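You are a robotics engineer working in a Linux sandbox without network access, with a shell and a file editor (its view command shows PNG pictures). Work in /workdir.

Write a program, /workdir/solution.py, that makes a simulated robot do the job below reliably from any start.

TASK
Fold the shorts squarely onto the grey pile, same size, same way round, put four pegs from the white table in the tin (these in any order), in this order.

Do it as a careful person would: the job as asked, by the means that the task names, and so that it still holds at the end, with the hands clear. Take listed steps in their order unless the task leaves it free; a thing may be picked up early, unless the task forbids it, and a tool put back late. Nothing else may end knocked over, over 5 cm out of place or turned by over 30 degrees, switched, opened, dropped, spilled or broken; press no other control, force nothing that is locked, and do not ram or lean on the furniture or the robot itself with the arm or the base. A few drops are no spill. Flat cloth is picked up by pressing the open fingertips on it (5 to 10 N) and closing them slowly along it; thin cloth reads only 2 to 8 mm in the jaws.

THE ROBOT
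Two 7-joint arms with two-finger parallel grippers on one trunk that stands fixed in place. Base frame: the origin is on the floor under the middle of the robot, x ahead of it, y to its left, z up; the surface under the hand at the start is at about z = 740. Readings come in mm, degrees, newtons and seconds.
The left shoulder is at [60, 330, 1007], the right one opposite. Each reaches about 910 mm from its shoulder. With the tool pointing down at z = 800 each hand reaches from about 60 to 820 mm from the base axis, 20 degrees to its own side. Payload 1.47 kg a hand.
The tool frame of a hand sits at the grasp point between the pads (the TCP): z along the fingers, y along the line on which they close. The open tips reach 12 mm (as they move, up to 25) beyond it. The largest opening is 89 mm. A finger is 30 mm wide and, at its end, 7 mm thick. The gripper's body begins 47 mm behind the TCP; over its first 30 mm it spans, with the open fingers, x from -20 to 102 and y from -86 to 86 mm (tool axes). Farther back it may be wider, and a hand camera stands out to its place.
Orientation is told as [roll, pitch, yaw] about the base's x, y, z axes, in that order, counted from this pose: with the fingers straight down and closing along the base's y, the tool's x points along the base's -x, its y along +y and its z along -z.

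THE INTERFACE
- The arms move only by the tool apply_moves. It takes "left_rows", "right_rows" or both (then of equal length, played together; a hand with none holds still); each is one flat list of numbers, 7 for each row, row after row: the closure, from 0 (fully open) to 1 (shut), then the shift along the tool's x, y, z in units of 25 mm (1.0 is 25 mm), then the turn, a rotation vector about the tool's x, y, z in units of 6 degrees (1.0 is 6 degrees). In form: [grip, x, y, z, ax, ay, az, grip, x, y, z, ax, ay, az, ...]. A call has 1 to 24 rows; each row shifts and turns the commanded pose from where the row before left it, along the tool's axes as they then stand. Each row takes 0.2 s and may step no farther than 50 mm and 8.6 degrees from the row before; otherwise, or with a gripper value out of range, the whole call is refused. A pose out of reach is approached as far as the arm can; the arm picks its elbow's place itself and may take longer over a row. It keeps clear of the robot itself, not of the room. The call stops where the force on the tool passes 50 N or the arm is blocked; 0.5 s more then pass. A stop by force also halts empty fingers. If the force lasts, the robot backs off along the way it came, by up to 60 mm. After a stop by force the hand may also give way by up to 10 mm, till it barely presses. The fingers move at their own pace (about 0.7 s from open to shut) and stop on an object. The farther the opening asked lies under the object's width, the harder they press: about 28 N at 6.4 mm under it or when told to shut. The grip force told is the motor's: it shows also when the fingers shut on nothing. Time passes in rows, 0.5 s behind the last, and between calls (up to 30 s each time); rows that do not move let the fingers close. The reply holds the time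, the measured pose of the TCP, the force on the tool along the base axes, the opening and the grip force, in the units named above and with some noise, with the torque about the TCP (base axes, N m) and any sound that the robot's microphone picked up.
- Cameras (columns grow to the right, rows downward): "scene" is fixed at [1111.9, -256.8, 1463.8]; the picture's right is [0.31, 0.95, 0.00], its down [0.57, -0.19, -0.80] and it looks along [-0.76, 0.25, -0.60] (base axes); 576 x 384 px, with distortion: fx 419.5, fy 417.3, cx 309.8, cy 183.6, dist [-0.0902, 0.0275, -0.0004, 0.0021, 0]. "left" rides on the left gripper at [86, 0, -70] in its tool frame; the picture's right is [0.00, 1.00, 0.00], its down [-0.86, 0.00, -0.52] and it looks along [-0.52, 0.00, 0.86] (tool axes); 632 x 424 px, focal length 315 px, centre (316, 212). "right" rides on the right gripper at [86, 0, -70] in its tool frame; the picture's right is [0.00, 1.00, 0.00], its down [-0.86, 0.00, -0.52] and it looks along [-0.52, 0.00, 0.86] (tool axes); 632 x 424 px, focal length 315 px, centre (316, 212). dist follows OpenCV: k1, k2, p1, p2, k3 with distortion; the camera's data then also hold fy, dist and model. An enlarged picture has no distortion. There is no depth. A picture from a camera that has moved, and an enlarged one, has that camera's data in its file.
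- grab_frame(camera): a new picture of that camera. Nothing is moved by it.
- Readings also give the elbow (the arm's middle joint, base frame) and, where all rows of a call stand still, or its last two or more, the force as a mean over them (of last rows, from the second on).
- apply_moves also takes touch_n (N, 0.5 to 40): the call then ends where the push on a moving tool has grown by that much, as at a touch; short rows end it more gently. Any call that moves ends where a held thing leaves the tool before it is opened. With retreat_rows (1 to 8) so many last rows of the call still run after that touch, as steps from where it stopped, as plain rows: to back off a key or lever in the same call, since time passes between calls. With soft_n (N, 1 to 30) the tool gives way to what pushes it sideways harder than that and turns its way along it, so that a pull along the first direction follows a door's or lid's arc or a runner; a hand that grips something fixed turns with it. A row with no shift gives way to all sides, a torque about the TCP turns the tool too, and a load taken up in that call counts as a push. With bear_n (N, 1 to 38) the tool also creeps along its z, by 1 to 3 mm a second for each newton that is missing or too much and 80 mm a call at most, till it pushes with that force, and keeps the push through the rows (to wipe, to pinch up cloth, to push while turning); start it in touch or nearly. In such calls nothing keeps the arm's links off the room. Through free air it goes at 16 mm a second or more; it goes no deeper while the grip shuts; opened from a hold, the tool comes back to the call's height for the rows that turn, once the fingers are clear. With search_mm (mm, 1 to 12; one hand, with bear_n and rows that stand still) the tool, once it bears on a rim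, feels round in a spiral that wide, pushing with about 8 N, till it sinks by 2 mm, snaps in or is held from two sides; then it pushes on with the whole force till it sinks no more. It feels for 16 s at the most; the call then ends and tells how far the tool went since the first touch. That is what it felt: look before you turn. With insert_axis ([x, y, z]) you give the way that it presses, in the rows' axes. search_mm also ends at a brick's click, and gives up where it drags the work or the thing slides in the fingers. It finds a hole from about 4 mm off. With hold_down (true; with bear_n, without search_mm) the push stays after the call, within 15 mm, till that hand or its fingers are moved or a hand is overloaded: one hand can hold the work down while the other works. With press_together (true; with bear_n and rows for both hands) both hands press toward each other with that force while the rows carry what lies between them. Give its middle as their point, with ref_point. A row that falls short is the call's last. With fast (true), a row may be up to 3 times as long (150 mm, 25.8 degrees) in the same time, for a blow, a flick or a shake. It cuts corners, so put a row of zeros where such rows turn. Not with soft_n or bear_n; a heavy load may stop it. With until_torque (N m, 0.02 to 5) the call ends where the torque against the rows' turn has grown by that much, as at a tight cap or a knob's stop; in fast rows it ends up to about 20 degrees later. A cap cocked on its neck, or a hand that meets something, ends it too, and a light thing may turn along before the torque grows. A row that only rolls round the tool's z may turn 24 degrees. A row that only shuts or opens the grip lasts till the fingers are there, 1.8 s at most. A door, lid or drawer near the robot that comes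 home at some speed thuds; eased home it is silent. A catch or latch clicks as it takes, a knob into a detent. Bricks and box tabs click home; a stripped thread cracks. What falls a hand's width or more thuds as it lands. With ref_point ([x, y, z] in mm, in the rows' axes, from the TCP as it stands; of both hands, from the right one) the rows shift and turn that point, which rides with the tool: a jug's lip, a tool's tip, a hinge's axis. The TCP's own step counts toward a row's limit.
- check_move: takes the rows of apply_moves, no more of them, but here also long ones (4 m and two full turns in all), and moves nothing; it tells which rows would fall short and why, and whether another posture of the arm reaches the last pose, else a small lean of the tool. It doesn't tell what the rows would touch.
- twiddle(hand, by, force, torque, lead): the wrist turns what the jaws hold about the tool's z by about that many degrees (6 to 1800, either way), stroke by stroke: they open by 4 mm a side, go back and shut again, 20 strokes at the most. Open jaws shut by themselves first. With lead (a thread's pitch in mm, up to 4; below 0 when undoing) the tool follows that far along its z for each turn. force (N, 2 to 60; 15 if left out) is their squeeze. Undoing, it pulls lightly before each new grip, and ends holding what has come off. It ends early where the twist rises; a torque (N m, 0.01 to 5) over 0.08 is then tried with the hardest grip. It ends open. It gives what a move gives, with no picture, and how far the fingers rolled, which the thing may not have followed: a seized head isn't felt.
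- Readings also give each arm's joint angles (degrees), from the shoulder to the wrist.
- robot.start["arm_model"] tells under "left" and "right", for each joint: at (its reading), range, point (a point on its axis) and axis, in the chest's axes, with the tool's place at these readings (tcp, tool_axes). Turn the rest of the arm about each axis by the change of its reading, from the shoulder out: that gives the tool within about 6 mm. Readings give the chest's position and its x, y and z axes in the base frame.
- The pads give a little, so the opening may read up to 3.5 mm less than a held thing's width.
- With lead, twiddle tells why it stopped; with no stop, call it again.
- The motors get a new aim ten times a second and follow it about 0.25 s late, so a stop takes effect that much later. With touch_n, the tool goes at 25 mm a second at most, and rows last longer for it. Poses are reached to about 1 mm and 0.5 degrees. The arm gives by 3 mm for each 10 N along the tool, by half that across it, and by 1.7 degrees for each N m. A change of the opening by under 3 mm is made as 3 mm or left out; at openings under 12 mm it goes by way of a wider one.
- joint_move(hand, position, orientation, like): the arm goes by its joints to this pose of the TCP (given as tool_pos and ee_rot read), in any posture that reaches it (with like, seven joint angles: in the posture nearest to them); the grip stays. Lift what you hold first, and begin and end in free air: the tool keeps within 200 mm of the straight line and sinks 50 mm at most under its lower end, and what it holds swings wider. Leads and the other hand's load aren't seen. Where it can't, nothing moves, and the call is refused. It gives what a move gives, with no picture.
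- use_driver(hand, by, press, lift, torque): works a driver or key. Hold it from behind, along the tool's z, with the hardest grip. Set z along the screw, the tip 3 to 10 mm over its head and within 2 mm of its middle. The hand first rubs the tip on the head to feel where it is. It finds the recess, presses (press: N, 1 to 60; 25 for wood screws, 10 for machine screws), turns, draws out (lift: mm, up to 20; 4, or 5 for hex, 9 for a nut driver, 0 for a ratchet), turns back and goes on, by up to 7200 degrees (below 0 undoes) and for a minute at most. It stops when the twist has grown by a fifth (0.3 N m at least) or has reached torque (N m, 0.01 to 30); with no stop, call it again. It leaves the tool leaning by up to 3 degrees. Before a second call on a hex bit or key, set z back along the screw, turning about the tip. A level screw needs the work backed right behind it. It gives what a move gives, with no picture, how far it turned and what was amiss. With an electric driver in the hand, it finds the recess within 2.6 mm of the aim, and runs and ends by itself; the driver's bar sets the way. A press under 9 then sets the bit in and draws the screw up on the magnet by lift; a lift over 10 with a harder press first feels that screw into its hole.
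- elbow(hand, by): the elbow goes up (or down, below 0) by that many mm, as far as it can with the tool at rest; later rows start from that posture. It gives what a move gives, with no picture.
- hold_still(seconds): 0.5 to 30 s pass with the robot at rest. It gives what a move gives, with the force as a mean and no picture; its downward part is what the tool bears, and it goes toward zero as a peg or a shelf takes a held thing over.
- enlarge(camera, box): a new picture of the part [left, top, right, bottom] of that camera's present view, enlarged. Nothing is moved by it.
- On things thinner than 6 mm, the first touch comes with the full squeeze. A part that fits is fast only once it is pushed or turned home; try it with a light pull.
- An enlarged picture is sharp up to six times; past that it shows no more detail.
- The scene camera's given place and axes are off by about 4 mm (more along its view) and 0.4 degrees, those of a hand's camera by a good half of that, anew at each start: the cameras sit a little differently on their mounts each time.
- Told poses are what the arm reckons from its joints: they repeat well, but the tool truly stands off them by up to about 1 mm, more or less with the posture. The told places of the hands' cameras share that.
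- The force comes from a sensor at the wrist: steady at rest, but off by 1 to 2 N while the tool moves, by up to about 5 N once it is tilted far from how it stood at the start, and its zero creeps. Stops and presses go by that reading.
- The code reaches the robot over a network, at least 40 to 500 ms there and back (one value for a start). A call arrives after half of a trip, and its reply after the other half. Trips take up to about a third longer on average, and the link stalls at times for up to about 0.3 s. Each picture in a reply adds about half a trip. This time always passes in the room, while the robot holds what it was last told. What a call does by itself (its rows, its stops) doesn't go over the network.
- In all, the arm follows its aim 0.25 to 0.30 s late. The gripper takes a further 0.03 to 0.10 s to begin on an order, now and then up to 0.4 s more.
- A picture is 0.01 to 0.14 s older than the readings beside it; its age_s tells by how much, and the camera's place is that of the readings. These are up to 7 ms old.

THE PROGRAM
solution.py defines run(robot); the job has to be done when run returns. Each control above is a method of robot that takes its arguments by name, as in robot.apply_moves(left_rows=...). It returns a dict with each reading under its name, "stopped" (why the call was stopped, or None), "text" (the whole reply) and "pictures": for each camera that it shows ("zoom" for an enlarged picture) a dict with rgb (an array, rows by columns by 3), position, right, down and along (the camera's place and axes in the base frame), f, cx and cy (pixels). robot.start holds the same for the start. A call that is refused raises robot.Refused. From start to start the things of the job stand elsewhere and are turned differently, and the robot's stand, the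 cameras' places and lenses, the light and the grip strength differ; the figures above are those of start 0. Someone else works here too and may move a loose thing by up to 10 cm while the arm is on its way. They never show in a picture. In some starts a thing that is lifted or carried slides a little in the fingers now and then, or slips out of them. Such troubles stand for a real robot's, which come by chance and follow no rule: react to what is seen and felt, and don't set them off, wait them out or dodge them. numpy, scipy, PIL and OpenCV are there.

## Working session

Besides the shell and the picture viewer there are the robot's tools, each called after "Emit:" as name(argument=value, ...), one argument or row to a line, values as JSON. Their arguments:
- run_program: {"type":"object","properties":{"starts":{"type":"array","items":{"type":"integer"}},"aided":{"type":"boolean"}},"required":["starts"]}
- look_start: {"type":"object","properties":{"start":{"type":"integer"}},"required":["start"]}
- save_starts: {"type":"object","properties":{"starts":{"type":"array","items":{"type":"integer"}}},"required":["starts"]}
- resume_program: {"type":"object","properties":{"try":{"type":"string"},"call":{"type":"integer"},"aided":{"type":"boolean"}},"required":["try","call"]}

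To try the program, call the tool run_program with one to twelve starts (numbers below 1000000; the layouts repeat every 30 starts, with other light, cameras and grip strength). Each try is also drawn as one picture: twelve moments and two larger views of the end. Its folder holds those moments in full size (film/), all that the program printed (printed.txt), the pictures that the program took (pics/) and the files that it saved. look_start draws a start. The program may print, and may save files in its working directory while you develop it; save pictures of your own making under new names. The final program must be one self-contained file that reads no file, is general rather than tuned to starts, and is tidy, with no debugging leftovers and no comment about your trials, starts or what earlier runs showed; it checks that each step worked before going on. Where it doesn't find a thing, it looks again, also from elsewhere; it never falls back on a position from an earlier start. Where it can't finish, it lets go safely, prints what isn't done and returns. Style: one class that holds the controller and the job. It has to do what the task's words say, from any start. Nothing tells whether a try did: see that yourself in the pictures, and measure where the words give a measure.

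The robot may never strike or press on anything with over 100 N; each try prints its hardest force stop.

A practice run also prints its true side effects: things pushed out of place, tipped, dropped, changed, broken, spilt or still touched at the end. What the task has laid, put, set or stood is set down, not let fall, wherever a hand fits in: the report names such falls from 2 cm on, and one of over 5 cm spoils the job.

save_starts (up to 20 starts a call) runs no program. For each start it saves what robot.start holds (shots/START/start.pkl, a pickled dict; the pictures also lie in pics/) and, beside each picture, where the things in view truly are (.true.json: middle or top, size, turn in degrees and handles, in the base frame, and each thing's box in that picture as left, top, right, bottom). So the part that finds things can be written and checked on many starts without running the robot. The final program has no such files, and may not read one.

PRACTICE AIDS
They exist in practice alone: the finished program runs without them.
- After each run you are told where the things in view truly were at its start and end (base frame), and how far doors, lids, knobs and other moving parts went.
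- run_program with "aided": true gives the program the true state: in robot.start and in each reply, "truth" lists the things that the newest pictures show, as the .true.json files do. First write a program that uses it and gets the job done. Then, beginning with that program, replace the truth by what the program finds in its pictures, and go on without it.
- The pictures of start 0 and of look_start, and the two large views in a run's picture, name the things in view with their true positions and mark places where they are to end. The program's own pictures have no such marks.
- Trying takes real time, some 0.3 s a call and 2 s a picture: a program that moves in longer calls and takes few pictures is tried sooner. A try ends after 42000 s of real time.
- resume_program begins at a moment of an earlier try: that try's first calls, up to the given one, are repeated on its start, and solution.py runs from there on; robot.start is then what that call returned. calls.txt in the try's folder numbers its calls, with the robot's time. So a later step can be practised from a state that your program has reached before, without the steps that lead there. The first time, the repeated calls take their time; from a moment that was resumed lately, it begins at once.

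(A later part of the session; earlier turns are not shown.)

Emit:
run_program(
  starts=[0,4,5,13,20,8,9,29,2,16,24,28],
  aided=true,
)

```text
start 0: the program ran to its end; ended at 121 s after 54 calls; force stops 0; side effects: none; picture: runs/012_start0/film.png
truly, at the start (base frame, mm): blue shorts middle [563.0, 20.0, 742.0], its own corners (two of the hem, then the upper outer ends) [[325.0, 338.0, 745.0], [325.0, -298.0, 745.0], [805.0, -179.0, 746.0], [804.0, 215.0, 750.0]], the middle of its top edge [805.0, 20.0, 742.0], 100% lying open; peg middle [298.0, -219.0, 748.0], turned -95.0 degrees; peg tin top [560.0, 377.0, 744.0], turned -90.0 degrees; peg middle [404.0, 362.0, 748.0], turned 18.0 degrees; peg middle [357.0, -441.0, 748.0], turned -148.0 degrees; peg middle [393.0, 434.0, 748.0], turned -116.0 degrees; tin middle [560.0, 377.0, 763.0], turned -90.0 degrees; folded grey shorts middle [631.0, -443.0, 764.0], turned -88.0 degrees; folded grey shorts middle [636.0, -437.0, 748.0], turned -91.0 degrees
truly, at the end (base frame, mm): blue shorts middle [625.0, -422.0, 781.0], its own corners (two of the hem, then the upper outer ends) [[657.0, -568.0, 773.0], [720.0, -588.0, 752.0], [775.0, -485.0, 775.0], [784.0, -451.0, 790.0]], the middle of its top edge [767.0, -286.0, 775.0], 32% lying open; peg middle [298.0, -219.0, 748.0], turned -95.0 degrees; peg tin top [561.0, 404.0, 744.0], turned -90.0 degrees; peg middle [404.0, 362.0, 748.0], turned 18.0 degrees; peg middle [357.0, -441.0, 748.0], turned -148.0 degrees; peg middle [393.0, 434.0, 748.0], turned -116.0 degrees; folded grey shorts middle [631.0, -443.0, 764.0], turned -88.0 degrees; folded grey shorts middle [636.0, -437.0, 748.0], turned -91.0 degrees; tin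 middle [561.0, 404.0, 762.0], turned -90.0 degrees
misfit [-7. -2. 23.  2.]

start 4: the program ran to its end; ended at 105 s after 54 calls; force stops 0; side effects: none; picture: runs/012_start4/film.png
truly, at the start (base frame, mm): blue shorts middle [563.0, 120.0, 742.0], its own corners (two of the hem, then the upper outer ends) [[326.0, 438.0, 744.0], [325.0, -198.0, 745.0], [805.0, -79.0, 746.0], [804.0, 315.0, 750.0]], the middle of its top edge [805.0, 120.0, 742.0], 100% lying open; peg middle [339.0, -300.0, 748.0], turned 167.0 degrees; peg tin top [560.0, 477.0, 744.0], turned -90.0 degrees; peg middle [299.0, -194.0, 748.0], turned 78.0 degrees; peg middle [354.0, 541.0, 748.0], turned -54.0 degrees; peg middle [435.0, 471.0, 748.0], turned 104.0 degrees; tin middle [560.0, 477.0, 763.0], turned -90.0 degrees; folded grey shorts middle [568.0, -356.0, 764.0], turned -88.0 degrees; folded grey shorts middle [574.0, -349.0, 748.0], turned -90.0 degrees
truly, at the end (base frame, mm): blue shorts middle [557.0, -345.0, 783.0], its own corners (two of the hem, then the upper outer ends) [[602.0, -463.0, 773.0], [652.0, -505.0, 755.0], [701.0, -414.0, 774.0], [696.0, -399.0, 803.0]], the middle of its top edge [702.0, -217.0, 784.0], 30% lying open; peg middle [339.0, -300.0, 748.0], turned 167.0 degrees; peg tin top [561.0, 506.0, 744.0], turned -90.0 degrees; peg middle [299.0, -194.0, 748.0], turned 78.0 degrees; peg middle [354.0, 541.0, 748.0], turned -54.0 degrees; peg middle [434.0, 478.0, 748.0], turned 103.0 degrees; folded grey shorts middle [568.0, -356.0, 764.0], turned -88.0 degrees; folded grey shorts middle [574.0, -349.0, 748.0], turned -90.0 degrees; tin middle [561.0, 506.0, 762.0], turned -90.0 degrees
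truly, parts that move: kitchen scale tare button slides from 0 (shut) to 2 (open) mm: -0 at the start, -0 to -0 on the way, -0 at the end
misfit [ 9. -6.  4. -1.]

start 5: the program ran to its end; ended at 127 s after 55 calls; force stops 0; side effects: none; picture: runs/012_start5/film.png
truly, at the start (base frame, mm): blue shorts middle [463.0, 70.0, 742.0], its own corners (two of the hem, then the upper outer ends) [[226.0, 388.0, 744.0], [225.0, -248.0, 745.0], [705.0, -129.0, 746.0], [704.0, 265.0, 750.0]], the middle of its top edge [705.0, 70.0, 742.0], 100% lying open; peg middle [270.0, -276.0, 748.0], turned -14.0 degrees; peg tin top [460.0, 427.0, 744.0], turned -90.0 degrees; peg middle [268.0, -333.0, 748.0], turned -174.0 degrees; peg middle [605.0, 376.0, 748.0], turned 102.0 degrees; peg middle [322.0, 466.0, 748.0], turned -90.0 degrees; tin middle [460.0, 427.0, 763.0], turned -90.0 degrees
truly, at the end (base frame, mm): blue shorts middle [466.0, -395.0, 782.0], its own corners (two of the hem, then the upper outer ends) [[466.0, -541.0, 773.0], [550.0, -572.0, 741.0], [616.0, -468.0, 770.0], [620.0, -418.0, 801.0]], the middle of its top edge [617.0, -269.0, 773.0], 33% lying open; peg middle [270.0, -276.0, 748.0], turned -14.0 degrees; peg tin top [461.0, 457.0, 744.0], turned -90.0 degrees; peg middle [268.0, -333.0, 748.0], turned -174.0 degrees; peg middle [605.0, 376.0, 748.0], turned 102.0 degrees; peg middle [322.0, 466.0, 748.0], turned -90.0 degrees; folded grey shorts middle [473.0, -397.0, 764.0], turned -90.0 degrees; folded grey shorts middle [478.0, -391.0, 748.0], turned -92.0 degrees; tin middle [461.0, 457.0, 762.0], turned -90.0 degrees
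misfit [-4.  8. 14. -0.]

start 13: the program ran to its end; ended at 120 s after 54 calls; force stops 0; side effects: none; picture: runs/012_start13/film.png
truly, at the start (base frame, mm): blue shorts middle [513.0, -30.0, 742.0], its own corners (two of the hem, then the upper outer ends) [[275.0, 288.0, 744.0], [275.0, -348.0, 745.0], [755.0, -229.0, 746.0], [754.0, 166.0, 750.0]], the middle of its top edge [755.0, -30.0, 742.0], 100% lying open; peg middle [272.0, 363.0, 748.0], turned 27.0 degrees; peg tin top [510.0, 327.0, 744.0], turned -90.0 degrees; peg middle [308.0, -391.0, 748.0], turned 180.0 degrees; peg middle [360.0, 322.0, 748.0], turned -20.0 degrees; peg middle [262.0, -527.0, 748.0], turned -62.0 degrees; folded grey shorts middle [529.0, -502.0, 764.0], turned -91.0 degrees; folded grey shorts middle [535.0, -496.0, 748.0], turned -93.0 degrees; tin middle [510.0, 327.0, 763.0], turned -90.0 degrees
truly, at the end (base frame, mm): blue shorts middle [529.0, -489.0, 781.0], its own corners (two of the hem, then the upper outer ends) [[524.0, -644.0, 773.0], [598.0, -672.0, 746.0], [671.0, -574.0, 768.0], [689.0, -521.0, 796.0]], the middle of its top edge [690.0, -375.0, 769.0], 34% lying open; peg middle [272.0, 363.0, 748.0], turned 27.0 degrees; peg tin top [512.0, 357.0, 744.0], turned -90.0 degrees; peg middle [308.0, -391.0, 748.0], turned 180.0 degrees; peg middle [360.0, 322.0, 748.0], turned -20.0 degrees; peg middle [262.0, -527.0, 748.0], turned -62.0 degrees; folded grey shorts middle [529.0, -502.0, 764.0], turned -91.0 degrees; folded grey shorts middle [535.0, -496.0, 748.0], turned -93.0 degrees; tin middle [512.0, 357.0, 762.0], turned -90.0 degrees
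truly, parts that move: kitchen scale tare button slides from 0 (shut) to 2 (open) mm: -0 at the start, -0 to -0 on the way, -0 at the end
misfit [-2. 14. 26. -1.]

start 20: the program ran to its end; ended at 104 s after 54 calls; force stops 0; side effects: none; picture: runs/012_start20/film.png
truly, at the start (base frame, mm): blue shorts middle [463.0, 120.0, 742.0], its own corners (two of the hem, then the upper outer ends) [[225.0, 438.0, 745.0], [225.0, -198.0, 745.0], [705.0, -78.0, 746.0], [704.0, 315.0, 750.0]], the middle of its top edge [705.0, 120.0, 742.0], 100% lying open; peg middle [283.0, -221.0, 748.0], turned -6.0 degrees; peg tin top [460.0, 477.0, 744.0], turned -90.0 degrees; peg middle [230.0, -339.0, 748.0], turned 68.0 degrees; peg middle [296.0, 515.0, 748.0], turned 141.0 degrees; peg middle [200.0, 317.0, 748.0], turned 75.0 degrees; tin middle [460.0, 477.0, 763.0], turned -90.0 degrees; folded grey shorts middle [492.0, -350.0, 764.0], turned -87.0 degrees; folded grey shorts middle [497.0, -344.0, 748.0], turned -90.0 degrees
truly, at the end (base frame, mm): blue shorts middle [480.0, -342.0, 783.0], its own corners (two of the hem, then the upper outer ends) [[524.0, -508.0, 766.0], [557.0, -516.0, 762.0], [626.0, -392.0, 775.0], [634.0, -384.0, 792.0]], the middle of its top edge [619.0, -195.0, 780.0], 31% lying open; peg middle [283.0, -221.0, 748.0], turned -6.0 degrees; peg tin top [456.0, 508.0, 744.0], turned -90.0 degrees; peg middle [230.0, -339.0, 748.0], turned 68.0 degrees; peg middle [296.0, 515.0, 748.0], turned 141.0 degrees; peg middle [200.0, 317.0, 748.0], turned 75.0 degrees; folded grey shorts middle [492.0, -350.0, 764.0], turned -87.0 degrees; folded grey shorts middle [497.0, -344.0, 748.0], turned -90.0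 degrees; tin middle [456.0, 508.0, 762.0], turned -90.0 degrees
misfit [ 2.  6.  4. -2.]

start 8: the program ran to its end; ended at 108 s after 53 calls; force stops 0; side effects: none; picture: runs/012_start8/film.png
truly, at the start (base frame, mm): blue shorts middle [513.0, 70.0, 742.0], its own corners (two of the hem, then the upper outer ends) [[275.0, 388.0, 744.0], [275.0, -248.0, 745.0], [755.0, -129.0, 746.0], [754.0, 265.0, 750.0]], the middle of its top edge [755.0, 70.0, 742.0], 100% lying open; peg middle [324.0, -290.0, 748.0], turned -34.0 degrees; peg tin top [510.0, 427.0, 744.0], turned -90.0 degrees; peg middle [410.0, 436.0, 748.0], turned -74.0 degrees; peg middle [310.0, -358.0, 748.0], turned 179.0 degrees; peg middle [254.0, 323.0, 748.0], turned 78.0 degrees; tin middle [510.0, 427.0, 763.0], turned -90.0 degrees; folded grey shorts middle [529.0, -406.0, 764.0], turned -90.0 degrees; folded grey shorts middle [535.0, -400.0, 748.0], turned -92.0 degrees
truly, at the end (base frame, mm): blue shorts middle [520.0, -391.0, 784.0], its own corners (two of the hem, then the upper outer ends) [[571.0, -506.0, 774.0], [607.0, -562.0, 747.0], [673.0, -436.0, 774.0], [659.0, -428.0, 804.0]], the middle of its top edge [644.0, -244.0, 786.0], 31% lying open; peg middle [324.0, -290.0, 748.0], turned -34.0 degrees; peg tin top [515.0, 455.0, 744.0], turned -90.0 degrees; peg middle [410.0, 440.0, 748.0], turned -74.0 degrees; peg middle [310.0, -358.0, 748.0], turned 179.0 degrees; peg middle [254.0, 323.0, 748.0], turned 78.0 degrees; folded grey shorts middle [529.0, -406.0, 764.0], turned -90.0 degrees; tin middle [515.0, 455.0, 762.0], turned -90.0 degrees; folded grey shorts middle [535.0, -400.0, 748.0], turned -92.0 degrees
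misfit [ 4. -4.  3. 12.]

start 9: the program ran to its end; ended at 107 s after 54 calls; force stops 0; side effects: none; picture: runs/012_start9/film.png
truly, at the start (base frame, mm): blue shorts middle [463.0, 20.0, 742.0], its own corners (two of the hem, then the upper outer ends) [[225.0, 338.0, 744.0], [225.0, -298.0, 745.0], [705.0, -179.0, 746.0], [704.0, 215.0, 750.0]], the middle of its top edge [705.0, 20.0, 742.0], 100% lying open; peg middle [307.0, 365.0, 748.0], turned 8.0 degrees; peg tin top [460.0, 377.0, 744.0], turned -90.0 degrees; peg middle [270.0, -313.0, 748.0], turned 3.0 degrees; peg middle [242.0, -418.0, 748.0], turned -178.0 degrees; peg middle [297.0, 442.0, 748.0], turned -34.0 degrees; tin middle [460.0, 377.0, 763.0], turned -90.0 degrees; folded grey shorts middle [479.0, -458.0, 764.0], turned -89.0 degrees; folded grey shorts middle [484.0, -452.0, 748.0], turned -92.0 degrees
truly, at the end (base frame, mm): blue shorts middle [470.0, -455.0, 783.0], its own corners (two of the hem, then the upper outer ends) [[486.0, -550.0, 773.0], [555.0, -612.0, 756.0], [614.0, -525.0, 771.0], [626.0, -489.0, 795.0]], the middle of its top edge [614.0, -325.0, 773.0], 30% lying open; peg middle [249.0, 387.0, 748.0], turned 7.0 degrees; peg tin top [467.0, 406.0, 744.0], turned -90.0 degrees; peg middle [270.0, -313.0, 748.0], turned 3.0 degrees; peg middle [242.0, -418.0, 748.0], turned -178.0 degrees; peg middle [297.0, 442.0, 748.0], turned -34.0 degrees; folded grey shorts middle [479.0, -458.0, 764.0], turned -89.0 degrees; folded grey shorts middle [484.0, -452.0, 748.0], turned -92.0 degrees; tin middle [467.0, 406.0, 762.0], turned -90.0 degrees
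truly, parts that move: kitchen scale tare button slides from 0 (shut) to 2 (open) mm: -0 at the start, -0 to -0 on the way, -0 at the end
misfit [-5. -4. 14. -5.]

start 29: the program ran to its end; ended at 151 s after 83 calls; force stops 0; side effects: none; picture: runs/012_start29/film.png
truly, at the start (base frame, mm): blue shorts middle [563.0, 70.0, 742.0], its own corners (two of the hem, then the upper outer ends) [[326.0, 388.0, 744.0], [325.0, -248.0, 745.0], [805.0, -129.0, 746.0], [804.0, 265.0, 750.0]], the middle of its top edge [805.0, 70.0, 742.0], 100% lying open; peg middle [373.0, -439.0, 748.0], turned -69.0 degrees; peg tin top [560.0, 427.0, 744.0], turned -90.0 degrees; peg middle [455.0, 430.0, 748.0], turned 82.0 degrees; peg middle [424.0, -278.0, 748.0], turned 162.0 degrees; peg middle [408.0, 423.0, 748.0], turned 89.0 degrees; tin middle [560.0, 427.0, 763.0], turned -90.0 degrees; folded grey shorts middle [634.0, -388.0, 764.0], turned -88.0 degrees; folded grey shorts middle [640.0, -382.0, 748.0], turned -90.0 degrees
truly, at the end (base frame, mm): blue shorts middle [555.0, 119.0, 745.0], its own corners (two of the hem, then the upper outer ends) [[334.0, 374.0, 742.0], [327.0, -191.0, 744.0], [773.0, -55.0, 745.0], [776.0, 310.0, 749.0]], the middle of its top edge [766.0, 135.0, 742.0], 87% lying open; peg middle [373.0, -439.0, 748.0], turned -69.0 degrees; peg tin top [556.0, 454.0, 744.0], turned -90.0 degrees; peg middle [455.0, 430.0, 748.0], turned 82.0 degrees; peg middle [424.0, -278.0, 748.0], turned 162.0 degrees; peg middle [409.0, 430.0, 748.0], turned 93.0 degrees
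Not done: the shorts were not found lying flat

start 2: the program ran to its end; ended at 70 s after 35 calls; force stops 0; side effects: none; picture: runs/012_start2/film.png
truly, at the start (base frame, mm): blue shorts middle [513.0, 70.0, 742.0], its own corners (two of the hem, then the upper outer ends) [[275.0, 388.0, 745.0], [275.0, -247.0, 746.0], [755.0, -129.0, 746.0], [754.0, 265.0, 750.0]], the middle of its top edge [755.0, 70.0, 742.0], 100% lying open; peg middle [294.0, 421.0, 748.0], turned 174.0 degrees; peg tin top [583.0, 462.0, 744.0], turned -173.0 degrees; peg middle [314.0, -371.0, 748.0], turned -177.0 degrees; peg middle [302.0, -287.0, 748.0], turned -1.0 degrees; peg middle [454.0, 421.0, 748.0], turned 144.0 degrees; tin middle [583.0, 462.0, 762.0], turned -173.0 degrees; folded grey shorts middle [516.0, -395.0, 765.0], turned -89.0 degrees; folded grey shorts middle [522.0, -389.0, 749.0], turned -91.0 degrees
truly, at the end (base frame, mm): blue shorts middle [526.0, -383.0, 781.0], its own corners (two of the hem, then the upper outer ends) [[560.0, -529.0, 773.0], [586.0, -552.0, 745.0], [663.0, -458.0, 772.0], [665.0, -448.0, 793.0]], the middle of its top edge [681.0, -262.0, 777.0], 31% lying open; peg middle [294.0, 421.0, 748.0], turned 174.0 degrees; peg tin top [583.0, 462.0, 744.0], turned -173.0 degrees; peg middle [314.0, -371.0, 748.0], turned -177.0 degrees; peg middle [302.0, -287.0, 748.0], turned -1.0 degrees; peg middle [454.0, 421.0, 748.0], turned 144.0 degrees; folded grey shorts middle [531.0, -389.0, 764.0], turned -95.0 degrees; folded grey shorts middle [537.0, -383.0, 748.0], turned -97.0 degrees; tin middle [583.0, 462.0, 762.0], turned -173.0 degrees
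misfit [-3.  2.  6. -4.]

start 16: the program ran to its end; ended at 82 s after 35 calls; force stops 0; side effects: none; picture: runs/012_start16/film.png
truly, at the start (base frame, mm): blue shorts middle [613.0, 20.0, 742.0], its own corners (two of the hem, then the upper outer ends) [[375.0, 338.0, 745.0], [375.0, -298.0, 745.0], [855.0, -179.0, 746.0], [854.0, 215.0, 750.0]], the middle of its top edge [855.0, 20.0, 742.0], 100% lying open; peg middle [368.0, 390.0, 748.0], turned 48.0 degrees; peg tin top [612.0, 418.0, 744.0], turned -86.0 degrees; peg middle [387.0, -317.0, 748.0], turned -5.0 degrees; peg middle [467.0, -353.0, 748.0], turned -74.0 degrees; peg middle [464.0, 357.0, 748.0], turned -13.0 degrees; tin middle [612.0, 418.0, 762.0], turned -86.0 degrees; folded grey shorts middle [645.0, -452.0, 764.0], turned -90.0 degrees; folded grey shorts middle [650.0, -446.0, 748.0], turned -93.0 degrees
truly, at the end (base frame, mm): blue shorts middle [635.0, -428.0, 782.0], its own corners (two of the hem, then the upper outer ends) [[672.0, -595.0, 774.0], [713.0, -597.0, 773.0], [783.0, -486.0, 774.0], [780.0, -490.0, 792.0]], the middle of its top edge [786.0, -298.0, 790.0], 31% lying open; peg middle [368.0, 390.0, 748.0], turned 48.0 degrees; peg tin top [612.0, 418.0, 744.0], turned -86.0 degrees; peg middle [387.0, -317.0, 748.0], turned -5.0 degrees; peg middle [467.0, -353.0, 748.0], turned -74.0 degrees; peg middle [464.0, 357.0, 748.0], turned -13.0 degrees; folded grey shorts middle [644.0, -452.0, 764.0], turned -90.0 degrees; folded grey shorts middle [650.0, -446.0, 748.0], turned -93.0 degrees; tin middle [612.0, 418.0, 762.0], turned -86.0 degrees
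misfit [ 1. -7.  0.  0.]

start 24: the program ran to its end; ended at 78 s after 35 calls; force stops 0; side effects: none; picture: runs/012_start24/film.png
truly, at the start (base frame, mm): blue shorts middle [463.0, 170.0, 742.0], its own corners (two of the hem, then the upper outer ends) [[225.0, 488.0, 744.0], [226.0, -148.0, 745.0], [705.0, -29.0, 745.0], [704.0, 366.0, 750.0]], the middle of its top edge [705.0, 170.0, 742.0], 100% lying open; peg middle [440.0, 560.0, 748.0], turned -97.0 degrees; peg tin top [563.0, 568.0, 744.0], turned -79.0 degrees; peg middle [258.0, -230.0, 748.0], turned -165.0 degrees; peg middle [363.0, 558.0, 748.0], turned -157.0 degrees; peg middle [207.0, -150.0, 748.0], turned -93.0 degrees; tin middle [563.0, 568.0, 762.0], turned -79.0 degrees
truly, at the end (base frame, mm): blue shorts middle [469.0, -287.0, 782.0], its own corners (two of the hem, then the upper outer ends) [[482.0, -417.0, 773.0], [547.0, -446.0, 752.0], [615.0, -372.0, 771.0], [605.0, -353.0, 796.0]], the middle of its top edge [632.0, -175.0, 780.0], 31% lying open; peg middle [440.0, 560.0, 748.0], turned -97.0 degrees; peg tin top [563.0, 568.0, 744.0], turned -79.0 degrees; peg middle [258.0, -230.0, 748.0], turned -165.0 degrees; peg middle [363.0, 558.0, 748.0], turned -157.0 degrees; peg middle [207.0, -150.0, 748.0], turned -93.0 degrees; folded grey shorts middle [478.0, -290.0, 764.0], turned -93.0 degrees; folded grey shorts middle [483.0, -284.0, 748.0], turned -96.0 degrees; tin middle [563.0, 568.0, 762.0], turned -79.0 degrees
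misfit [ 0. -5. 13.  2.]

start 28: the program ran to its end; ended at 75 s after 35 calls; force stops 0; side effects: none; picture: runs/012_start28/film.png
truly, at the start (base frame, mm): blue shorts middle [513.0, 120.0, 742.0], its own corners (two of the hem, then the upper outer ends) [[275.0, 438.0, 745.0], [275.0, -198.0, 745.0], [755.0, -78.0, 746.0], [754.0, 315.0, 750.0]], the middle of its top edge [755.0, 120.0, 742.0], 100% lying open; peg middle [263.0, 516.0, 748.0], turned 56.0 degrees; peg tin top [714.0, 512.0, 744.0], turned -83.0 degrees; peg middle [350.0, -365.0, 748.0], turned -175.0 degrees; peg middle [458.0, 518.0, 748.0], turned -8.0 degrees; peg middle [316.0, -250.0, 748.0], turned -19.0 degrees; folded grey shorts middle [559.0, -357.0, 764.0], turned -88.0 degrees; folded grey shorts middle [564.0, -351.0, 748.0], turned -91.0 degrees; tin middle [714.0, 512.0, 762.0], turned -83.0 degrees
truly, at the end (base frame, mm): blue shorts middle [553.0, -348.0, 782.0], its own corners (two of the hem, then the upper outer ends) [[585.0, -469.0, 773.0], [643.0, -496.0, 757.0], [710.0, -406.0, 770.0], [693.0, -394.0, 803.0]], the middle of its top edge [697.0, -212.0, 789.0], 30% lying open; peg middle [263.0, 516.0, 748.0], turned 56.0 degrees; peg tin top [714.0, 512.0, 744.0], turned -83.0 degrees; peg middle [350.0, -365.0, 748.0], turned -175.0 degrees; peg middle [458.0, 518.0, 748.0], turned -8.0 degrees; peg middle [316.0, -250.0, 748.0], turned -19.0 degrees; folded grey shorts middle [559.0, -357.0, 764.0], turned -88.0 degrees; folded grey shorts middle [564.0, -351.0, 748.0], turned -91.0 degrees
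truly, parts that move: kitchen scale tare button slides from 0 (shut) to 2 (open) mm: -0 at the start, -0 to -0 on the way, -0 at the end
misfit [ -1. -12.  10.  -1.]
```

```bash
cd /workdir; python dev/show.py 012 'o:measure_for_pile_left' rel=1 box=-40,530,-360,60 h=400 asp=0.74 z=752 cols=6; cp tmp/a.png tmp/b.png; python dev/show.py 012 'o:misfit' rel=1 box=70,500,-690,-260 h=330 asp=1 z=778 cols=6; for s in 0 4 5 13 20 8 9 29; do echo -n "$s: "; grep "draw_tin_off t=" runs/012_start$s/log.txt | sed -n '5,16p' | sed -E 's/.*t=[0-9.]+ (stopped)?[^|]*\| l (\[[^]]*\]) f=(\[[^]]*\]).*/\1\2\3/; s/^\[[0-9]+\] free.*//' | tr '\n' ' '; echo; done; for s in 0 4 5 13 20 8 9 2 16 24 28; do echo -n "$s: "; grep "fold_lengthwise t=" runs/012_start$s/log.txt | sed -n '3,4p' | grep -o "f=[^ ]* gap=[0-9.]*" | tr '\n' ' '; grep -A1 "measure_for_pile pic left" runs/012_start$s/log.txt | tail -1 | sed 's/ *T shorts//; s/, /,/g'; done
```

```text
0: [528,313,802][0,0,-1] [528,309,796][0,0,-1] [528,369,796][0,0,-1] [530,344,769][0,0,-1] stopped[529,345,762][0,0,0] [529,345,762][0,0,0] stopped[530,346,852][0,0,0] [529,345,852][0,0,0] 
4: [528,415,793][0,0,-1] [528,409,786][0,0,-2] [528,468,784][0,0,-1] [528,449,768][0,0,-1] stopped[529,448,762][0,0,0] [529,448,762][0,0,0] stopped[528,449,850][0,0,0] [529,447,853][0,0,0] 
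5: [430,363,803][0,0,-1] [430,360,798][0,-1,-1] [431,422,798][0,0,-1] [431,397,768][0,0,-1] stopped[430,398,761][0,0,0] [430,398,762][0,0,0] stopped[430,398,851][0,0,0] [431,398,852][0,0,0] 
13: [481,262,822][0,0,-1] [481,255,817][1,-3,-2] [480,319,816][0,0,-1] [482,298,768][1,0,0] stopped[481,298,763][-1,0,1] [482,298,763][0,0,0] stopped[481,299,852][0,0,0] [482,297,852][0,0,0] 
20: [430,415,802][0,0,-1] [435,410,797][-1,-1,-3] [428,468,790][-1,0,-2] [428,450,768][0,0,-1] stopped[427,450,761][0,0,0] [427,450,761][0,0,0] stopped[428,449,851][0,0,0] [427,451,852][0,0,0] 
8: [477,364,802][0,0,-1] [476,358,796][-1,-1,-1] [477,417,796][-1,0,-1] [482,398,768][-1,0,-1] stopped[481,397,762][0,0,0] [481,398,761][0,0,0] [482,398,851][0,0,0] 
9: [427,311,801][0,0,-1] [426,306,797][0,-1,-1] [426,367,795][0,0,-1] [432,346,768][0,0,-1] stopped[433,346,763][0,0,0] [432,346,763][0,0,0] stopped[432,347,852][0,0,0] [432,347,853][0,0,0] 
29: stopped[528,366,812][0,0,0] [529,361,808][0,0,0] [529,422,808][0,0,0] [524,394,768][0,0,0] [526,395,759][0,0,0] [526,395,759][0,0,0] stopped[526,394,849][0,0,0] [526,395,849][0,0,0] [528,369,794][1,0,0] [527,367,762][0,0,-1] [527,367,762][0,0,0]  
0: f=[0,0,-1] gap=4.0 f=[0,0,0] gap=3.1 f=[0,0,0] gap=4.3 f=[0,0,1] gap=3.1  [[380,-244,769],[331,-285,744],[788,-157,744],[796,-131,757]] [790.0,39.0,742.0] 769.0
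4: f=[0,0,0] gap=3.2 f=[1,0,0] gap=2.0 f=[0,1,1] gap=3.2 f=[0,0,1] gap=2.0  [[352,-118,763],[328,-180,744],[790,-57,744],[792,-43,758]] [791.0,141.0,746.0] 775.0
5: f=[0,0,-1] gap=2.4 f=[1,0,-1] gap=1.9 f=[0,0,0] gap=2.4 f=[0,1,1] gap=1.9  [[283,-189,782],[227,-240,744],[687,-113,745],[692,-68,768]] [690.0,83.0,741.0] 782.0
13: f=[-1,0,0] gap=2.6 f=[0,0,-1] gap=4.5 f=[0,0,0] gap=2.6 f=[0,0,0] gap=4.5  [[332,-297,763],[279,-340,744],[739,-212,745],[742,-176,763]] [740.0,-15.0,742.0] 774.0
20: f=[0,0,0] gap=3.2 f=[0,0,0] gap=2.5 f=[0,0,0] gap=3.2 f=[0,0,1] gap=2.5  [[271,-162,759],[230,-181,744],[690,-55,743],[688,-53,759]] [692.0,138.0,752.0] 773.0
8: f=[-1,0,0] gap=3.3 f=[1,0,0] gap=2.3 f=[-1,0,1] gap=3.3 f=[2,1,1] gap=2.3  [[310,-173,766],[278,-229,743],[750,-105,743],[741,-104,759]] [749.0,87.0,755.0] 779.0
9: f=[0,0,-1] gap=2.8 f=[0,0,0] gap=3.2 f=[0,0,0] gap=2.8 f=[0,2,3] gap=3.2  [[284,-240,779],[230,-292,743],[689,-158,744],[692,-137,763]] [686.0,39.0,743.0] 779.0
2: f=[-1,-1,-1] gap=3.1 f=[1,0,0] gap=2.4 f=[-1,0,0] gap=3.1 f=[0,1,1] gap=2.4  [[319,-201,771],[276,-244,744],[755,-125,744],[748,-120,758]] [755.0,70.0,751.0] 771.0
16: f=[-1,-1,0] gap=3.2 f=[2,0,-1] gap=3.2 f=[-3,-2,1] gap=3.2 f=[3,3,4] gap=3.6  [[397,-307,748],[378,-295,742],[855,-175,742],[850,-187,752]] [853.0,5.0,762.0] 766.0
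24: f=[-1,-1,0] gap=2.4 f=[1,1,-1] gap=3.1 f=[-1,-1,0] gap=2.4 f=[1,0,1] gap=3.1  [[244,-115,779],[225,-148,743],[702,-21,745],[691,-1,765]] [692.0,177.0,746.0] 779.0
28: f=[-3,0,0] gap=2.5 f=[3,0,0] gap=2.9 f=[-5,-1,1] gap=2.5 f=[5,5,8] gap=2.9  [[281,-178,776],[277,-206,742],[752,-71,744],[742,-56,766]] [738.0,126.0,751.0] 776.0
```

View /workdir/tmp/b.png

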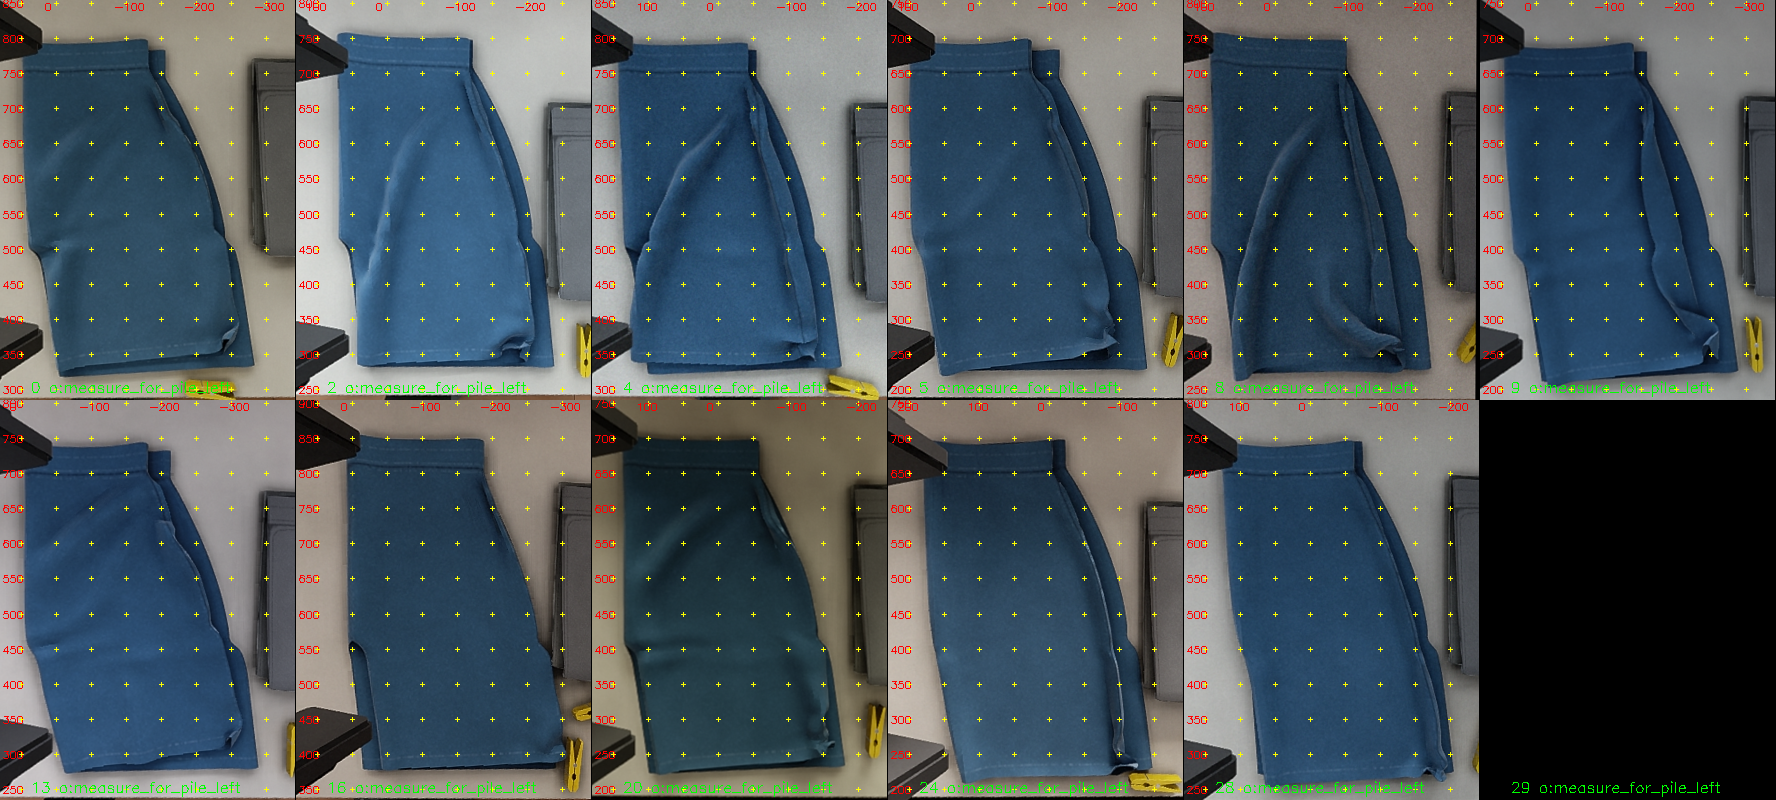

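View /workdir/tmp/a.png

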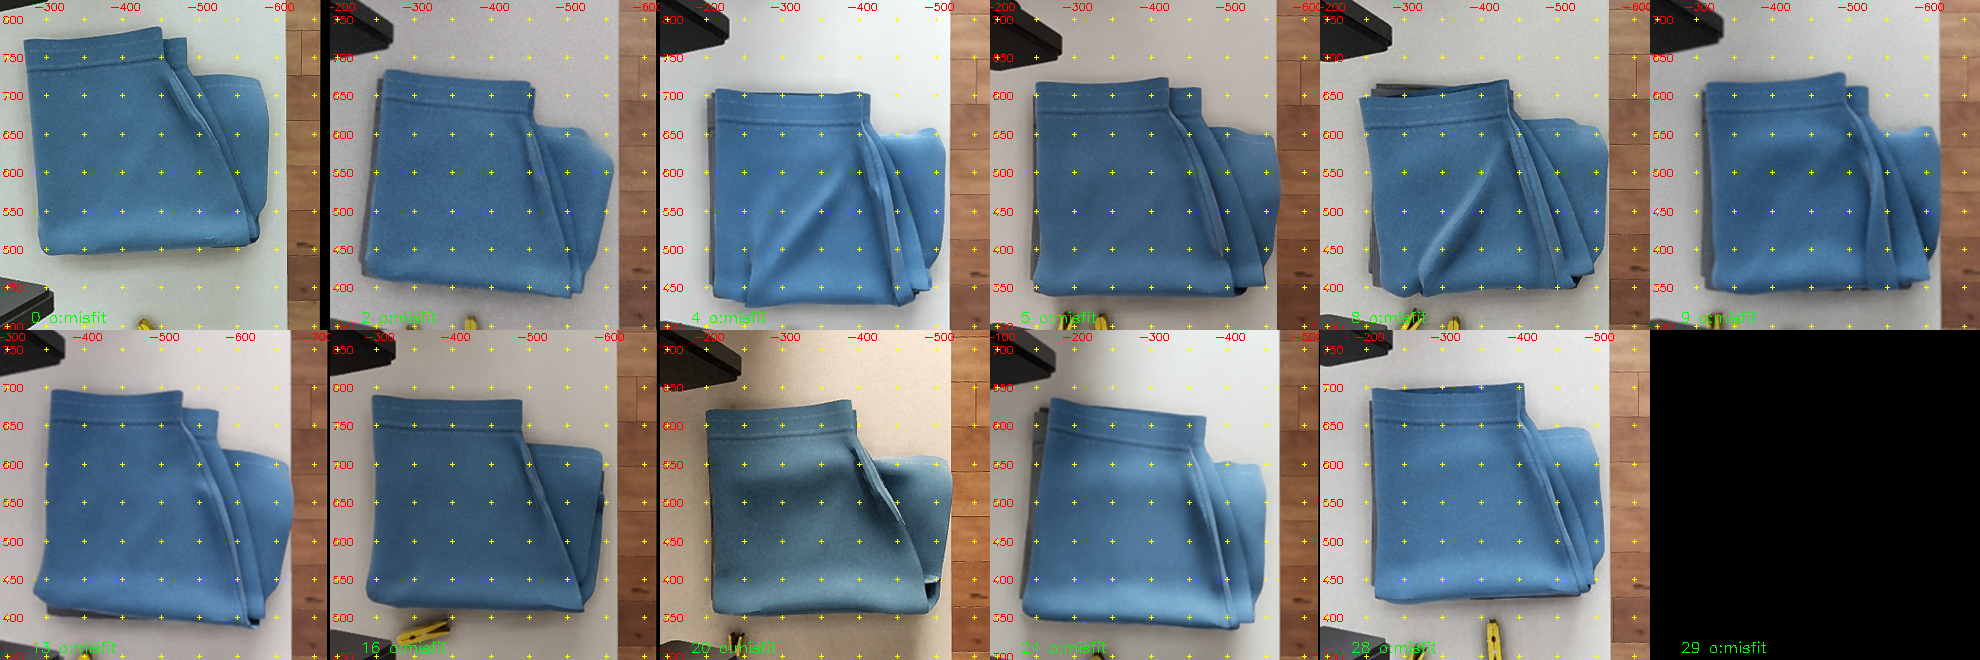

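```bash
cd /workdir; python dev/show.py 012 'peek_left' 'peek_right' h=215 cols=6 only=0,2,4,5,8,9,16,20,28; for s in 0 2 4 5 8 9 16 20 28; do echo -n "$s: "; grep -m1 -h "corner_grip" runs/012_start$s/log.txt | tr -d '\n' | sed 's/ *= corner_grip//' | cut -c1-9 | tr -d '\n'; grep "take_edge>pinch t=" runs/012_start$s/log.txt | tail -1 | grep -o "[lr] \[[^]]*\]\|gap=[0-9.]*" | tr '\n' ' '; grep "fold_lengthwise t=" runs/012_start$s/log.txt | sed -n '4p' | grep -o "[lr] \[[^]]*\]" | tr '\n' ' '; grep "find_flat" runs/012_start$s/log.txt | tail -1 | cut -c22-105; done
```

```text
0:  [55, 34,l [694,235,743] gap=6.5 r [374,318,743] gap=5.2 l [690,-132,754] r [400,-241,757]  {'centre': [338.0, 28.0], 'yaw': 1.2, 'hem': [[341.0, 338.0], [335.0, -282.0]], 'le
2:  [75, 34,l [660,268,742] gap=3.1 r [309,362,744] gap=2.8 l [652,-102,756] r [321,-204,758]  {'centre': [277.0, 69.5], 'yaw': -0.2, 'hem': [[278.0, 384.0], [276.0, -245.0]], 'l
4:  [75, 34,l [693,337,742] gap=3.2 r [376,421,743] gap=6.0 l [693,-31,756] r [392,-137,757]  {'centre': [340.0, 132.0], 'yaw': 0.8, 'hem': [[345.0, 443.0], [335.0, -179.0]], 'l
5:  [75, 38,l [592,286,742] gap=2.4 r [277,368,743] gap=2.4 l [598,-96,757] r [303,-197,757]  {'centre': [236.5, 74.5], 'yaw': 0.8, 'hem': [[243.0, 386.0], [230.0, -237.0]], 'le
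8:  [75, 36,l [657,288,742] gap=3.3 r [319,387,744] gap=5.9 l [650,-82,757] r [319,-185,758]  {'centre': [285.0, 91.0], 'yaw': -0.5, 'hem': [[289.0, 408.0], [281.0, -226.0]], 'l
9:  [55, 40,l [591,232,742] gap=5.6 r [274,308,743] gap=6.0 l [599,-144,757] r [307,-255,757]  {'centre': [236.0, 18.0], 'yaw': 1.7, 'hem': [[239.0, 326.0], [233.0, -290.0]], 'le
16:  [75, 40,l [763,218,743] gap=3.2 r [409,318,743] gap=6.5 l [751,-152,754] r [427,-258,759]  {'centre': [379.0, 21.0], 'yaw': -0.5, 'hem': [[379.0, 337.0], [379.0, -295.0]], 'l
20:  [95, 36,l [592,340,742] gap=3.2 r [267,438,742] gap=2.8 l [595,-40,757] r [291,-148,757]  {'centre': [234.0, 132.5], 'yaw': 0.4, 'hem': [[237.0, 446.0], [231.0, -181.0]], 'l
28:  [85, 38,l [665,319,742] gap=4.7 r [307,420,743] gap=5.8 l [658,-56,758] r [314,-153,762]  {'centre': [274.5, 121.5], 'yaw': -0.5, 'hem': [[276.0, 438.0], [273.0, -195.0]], '
```

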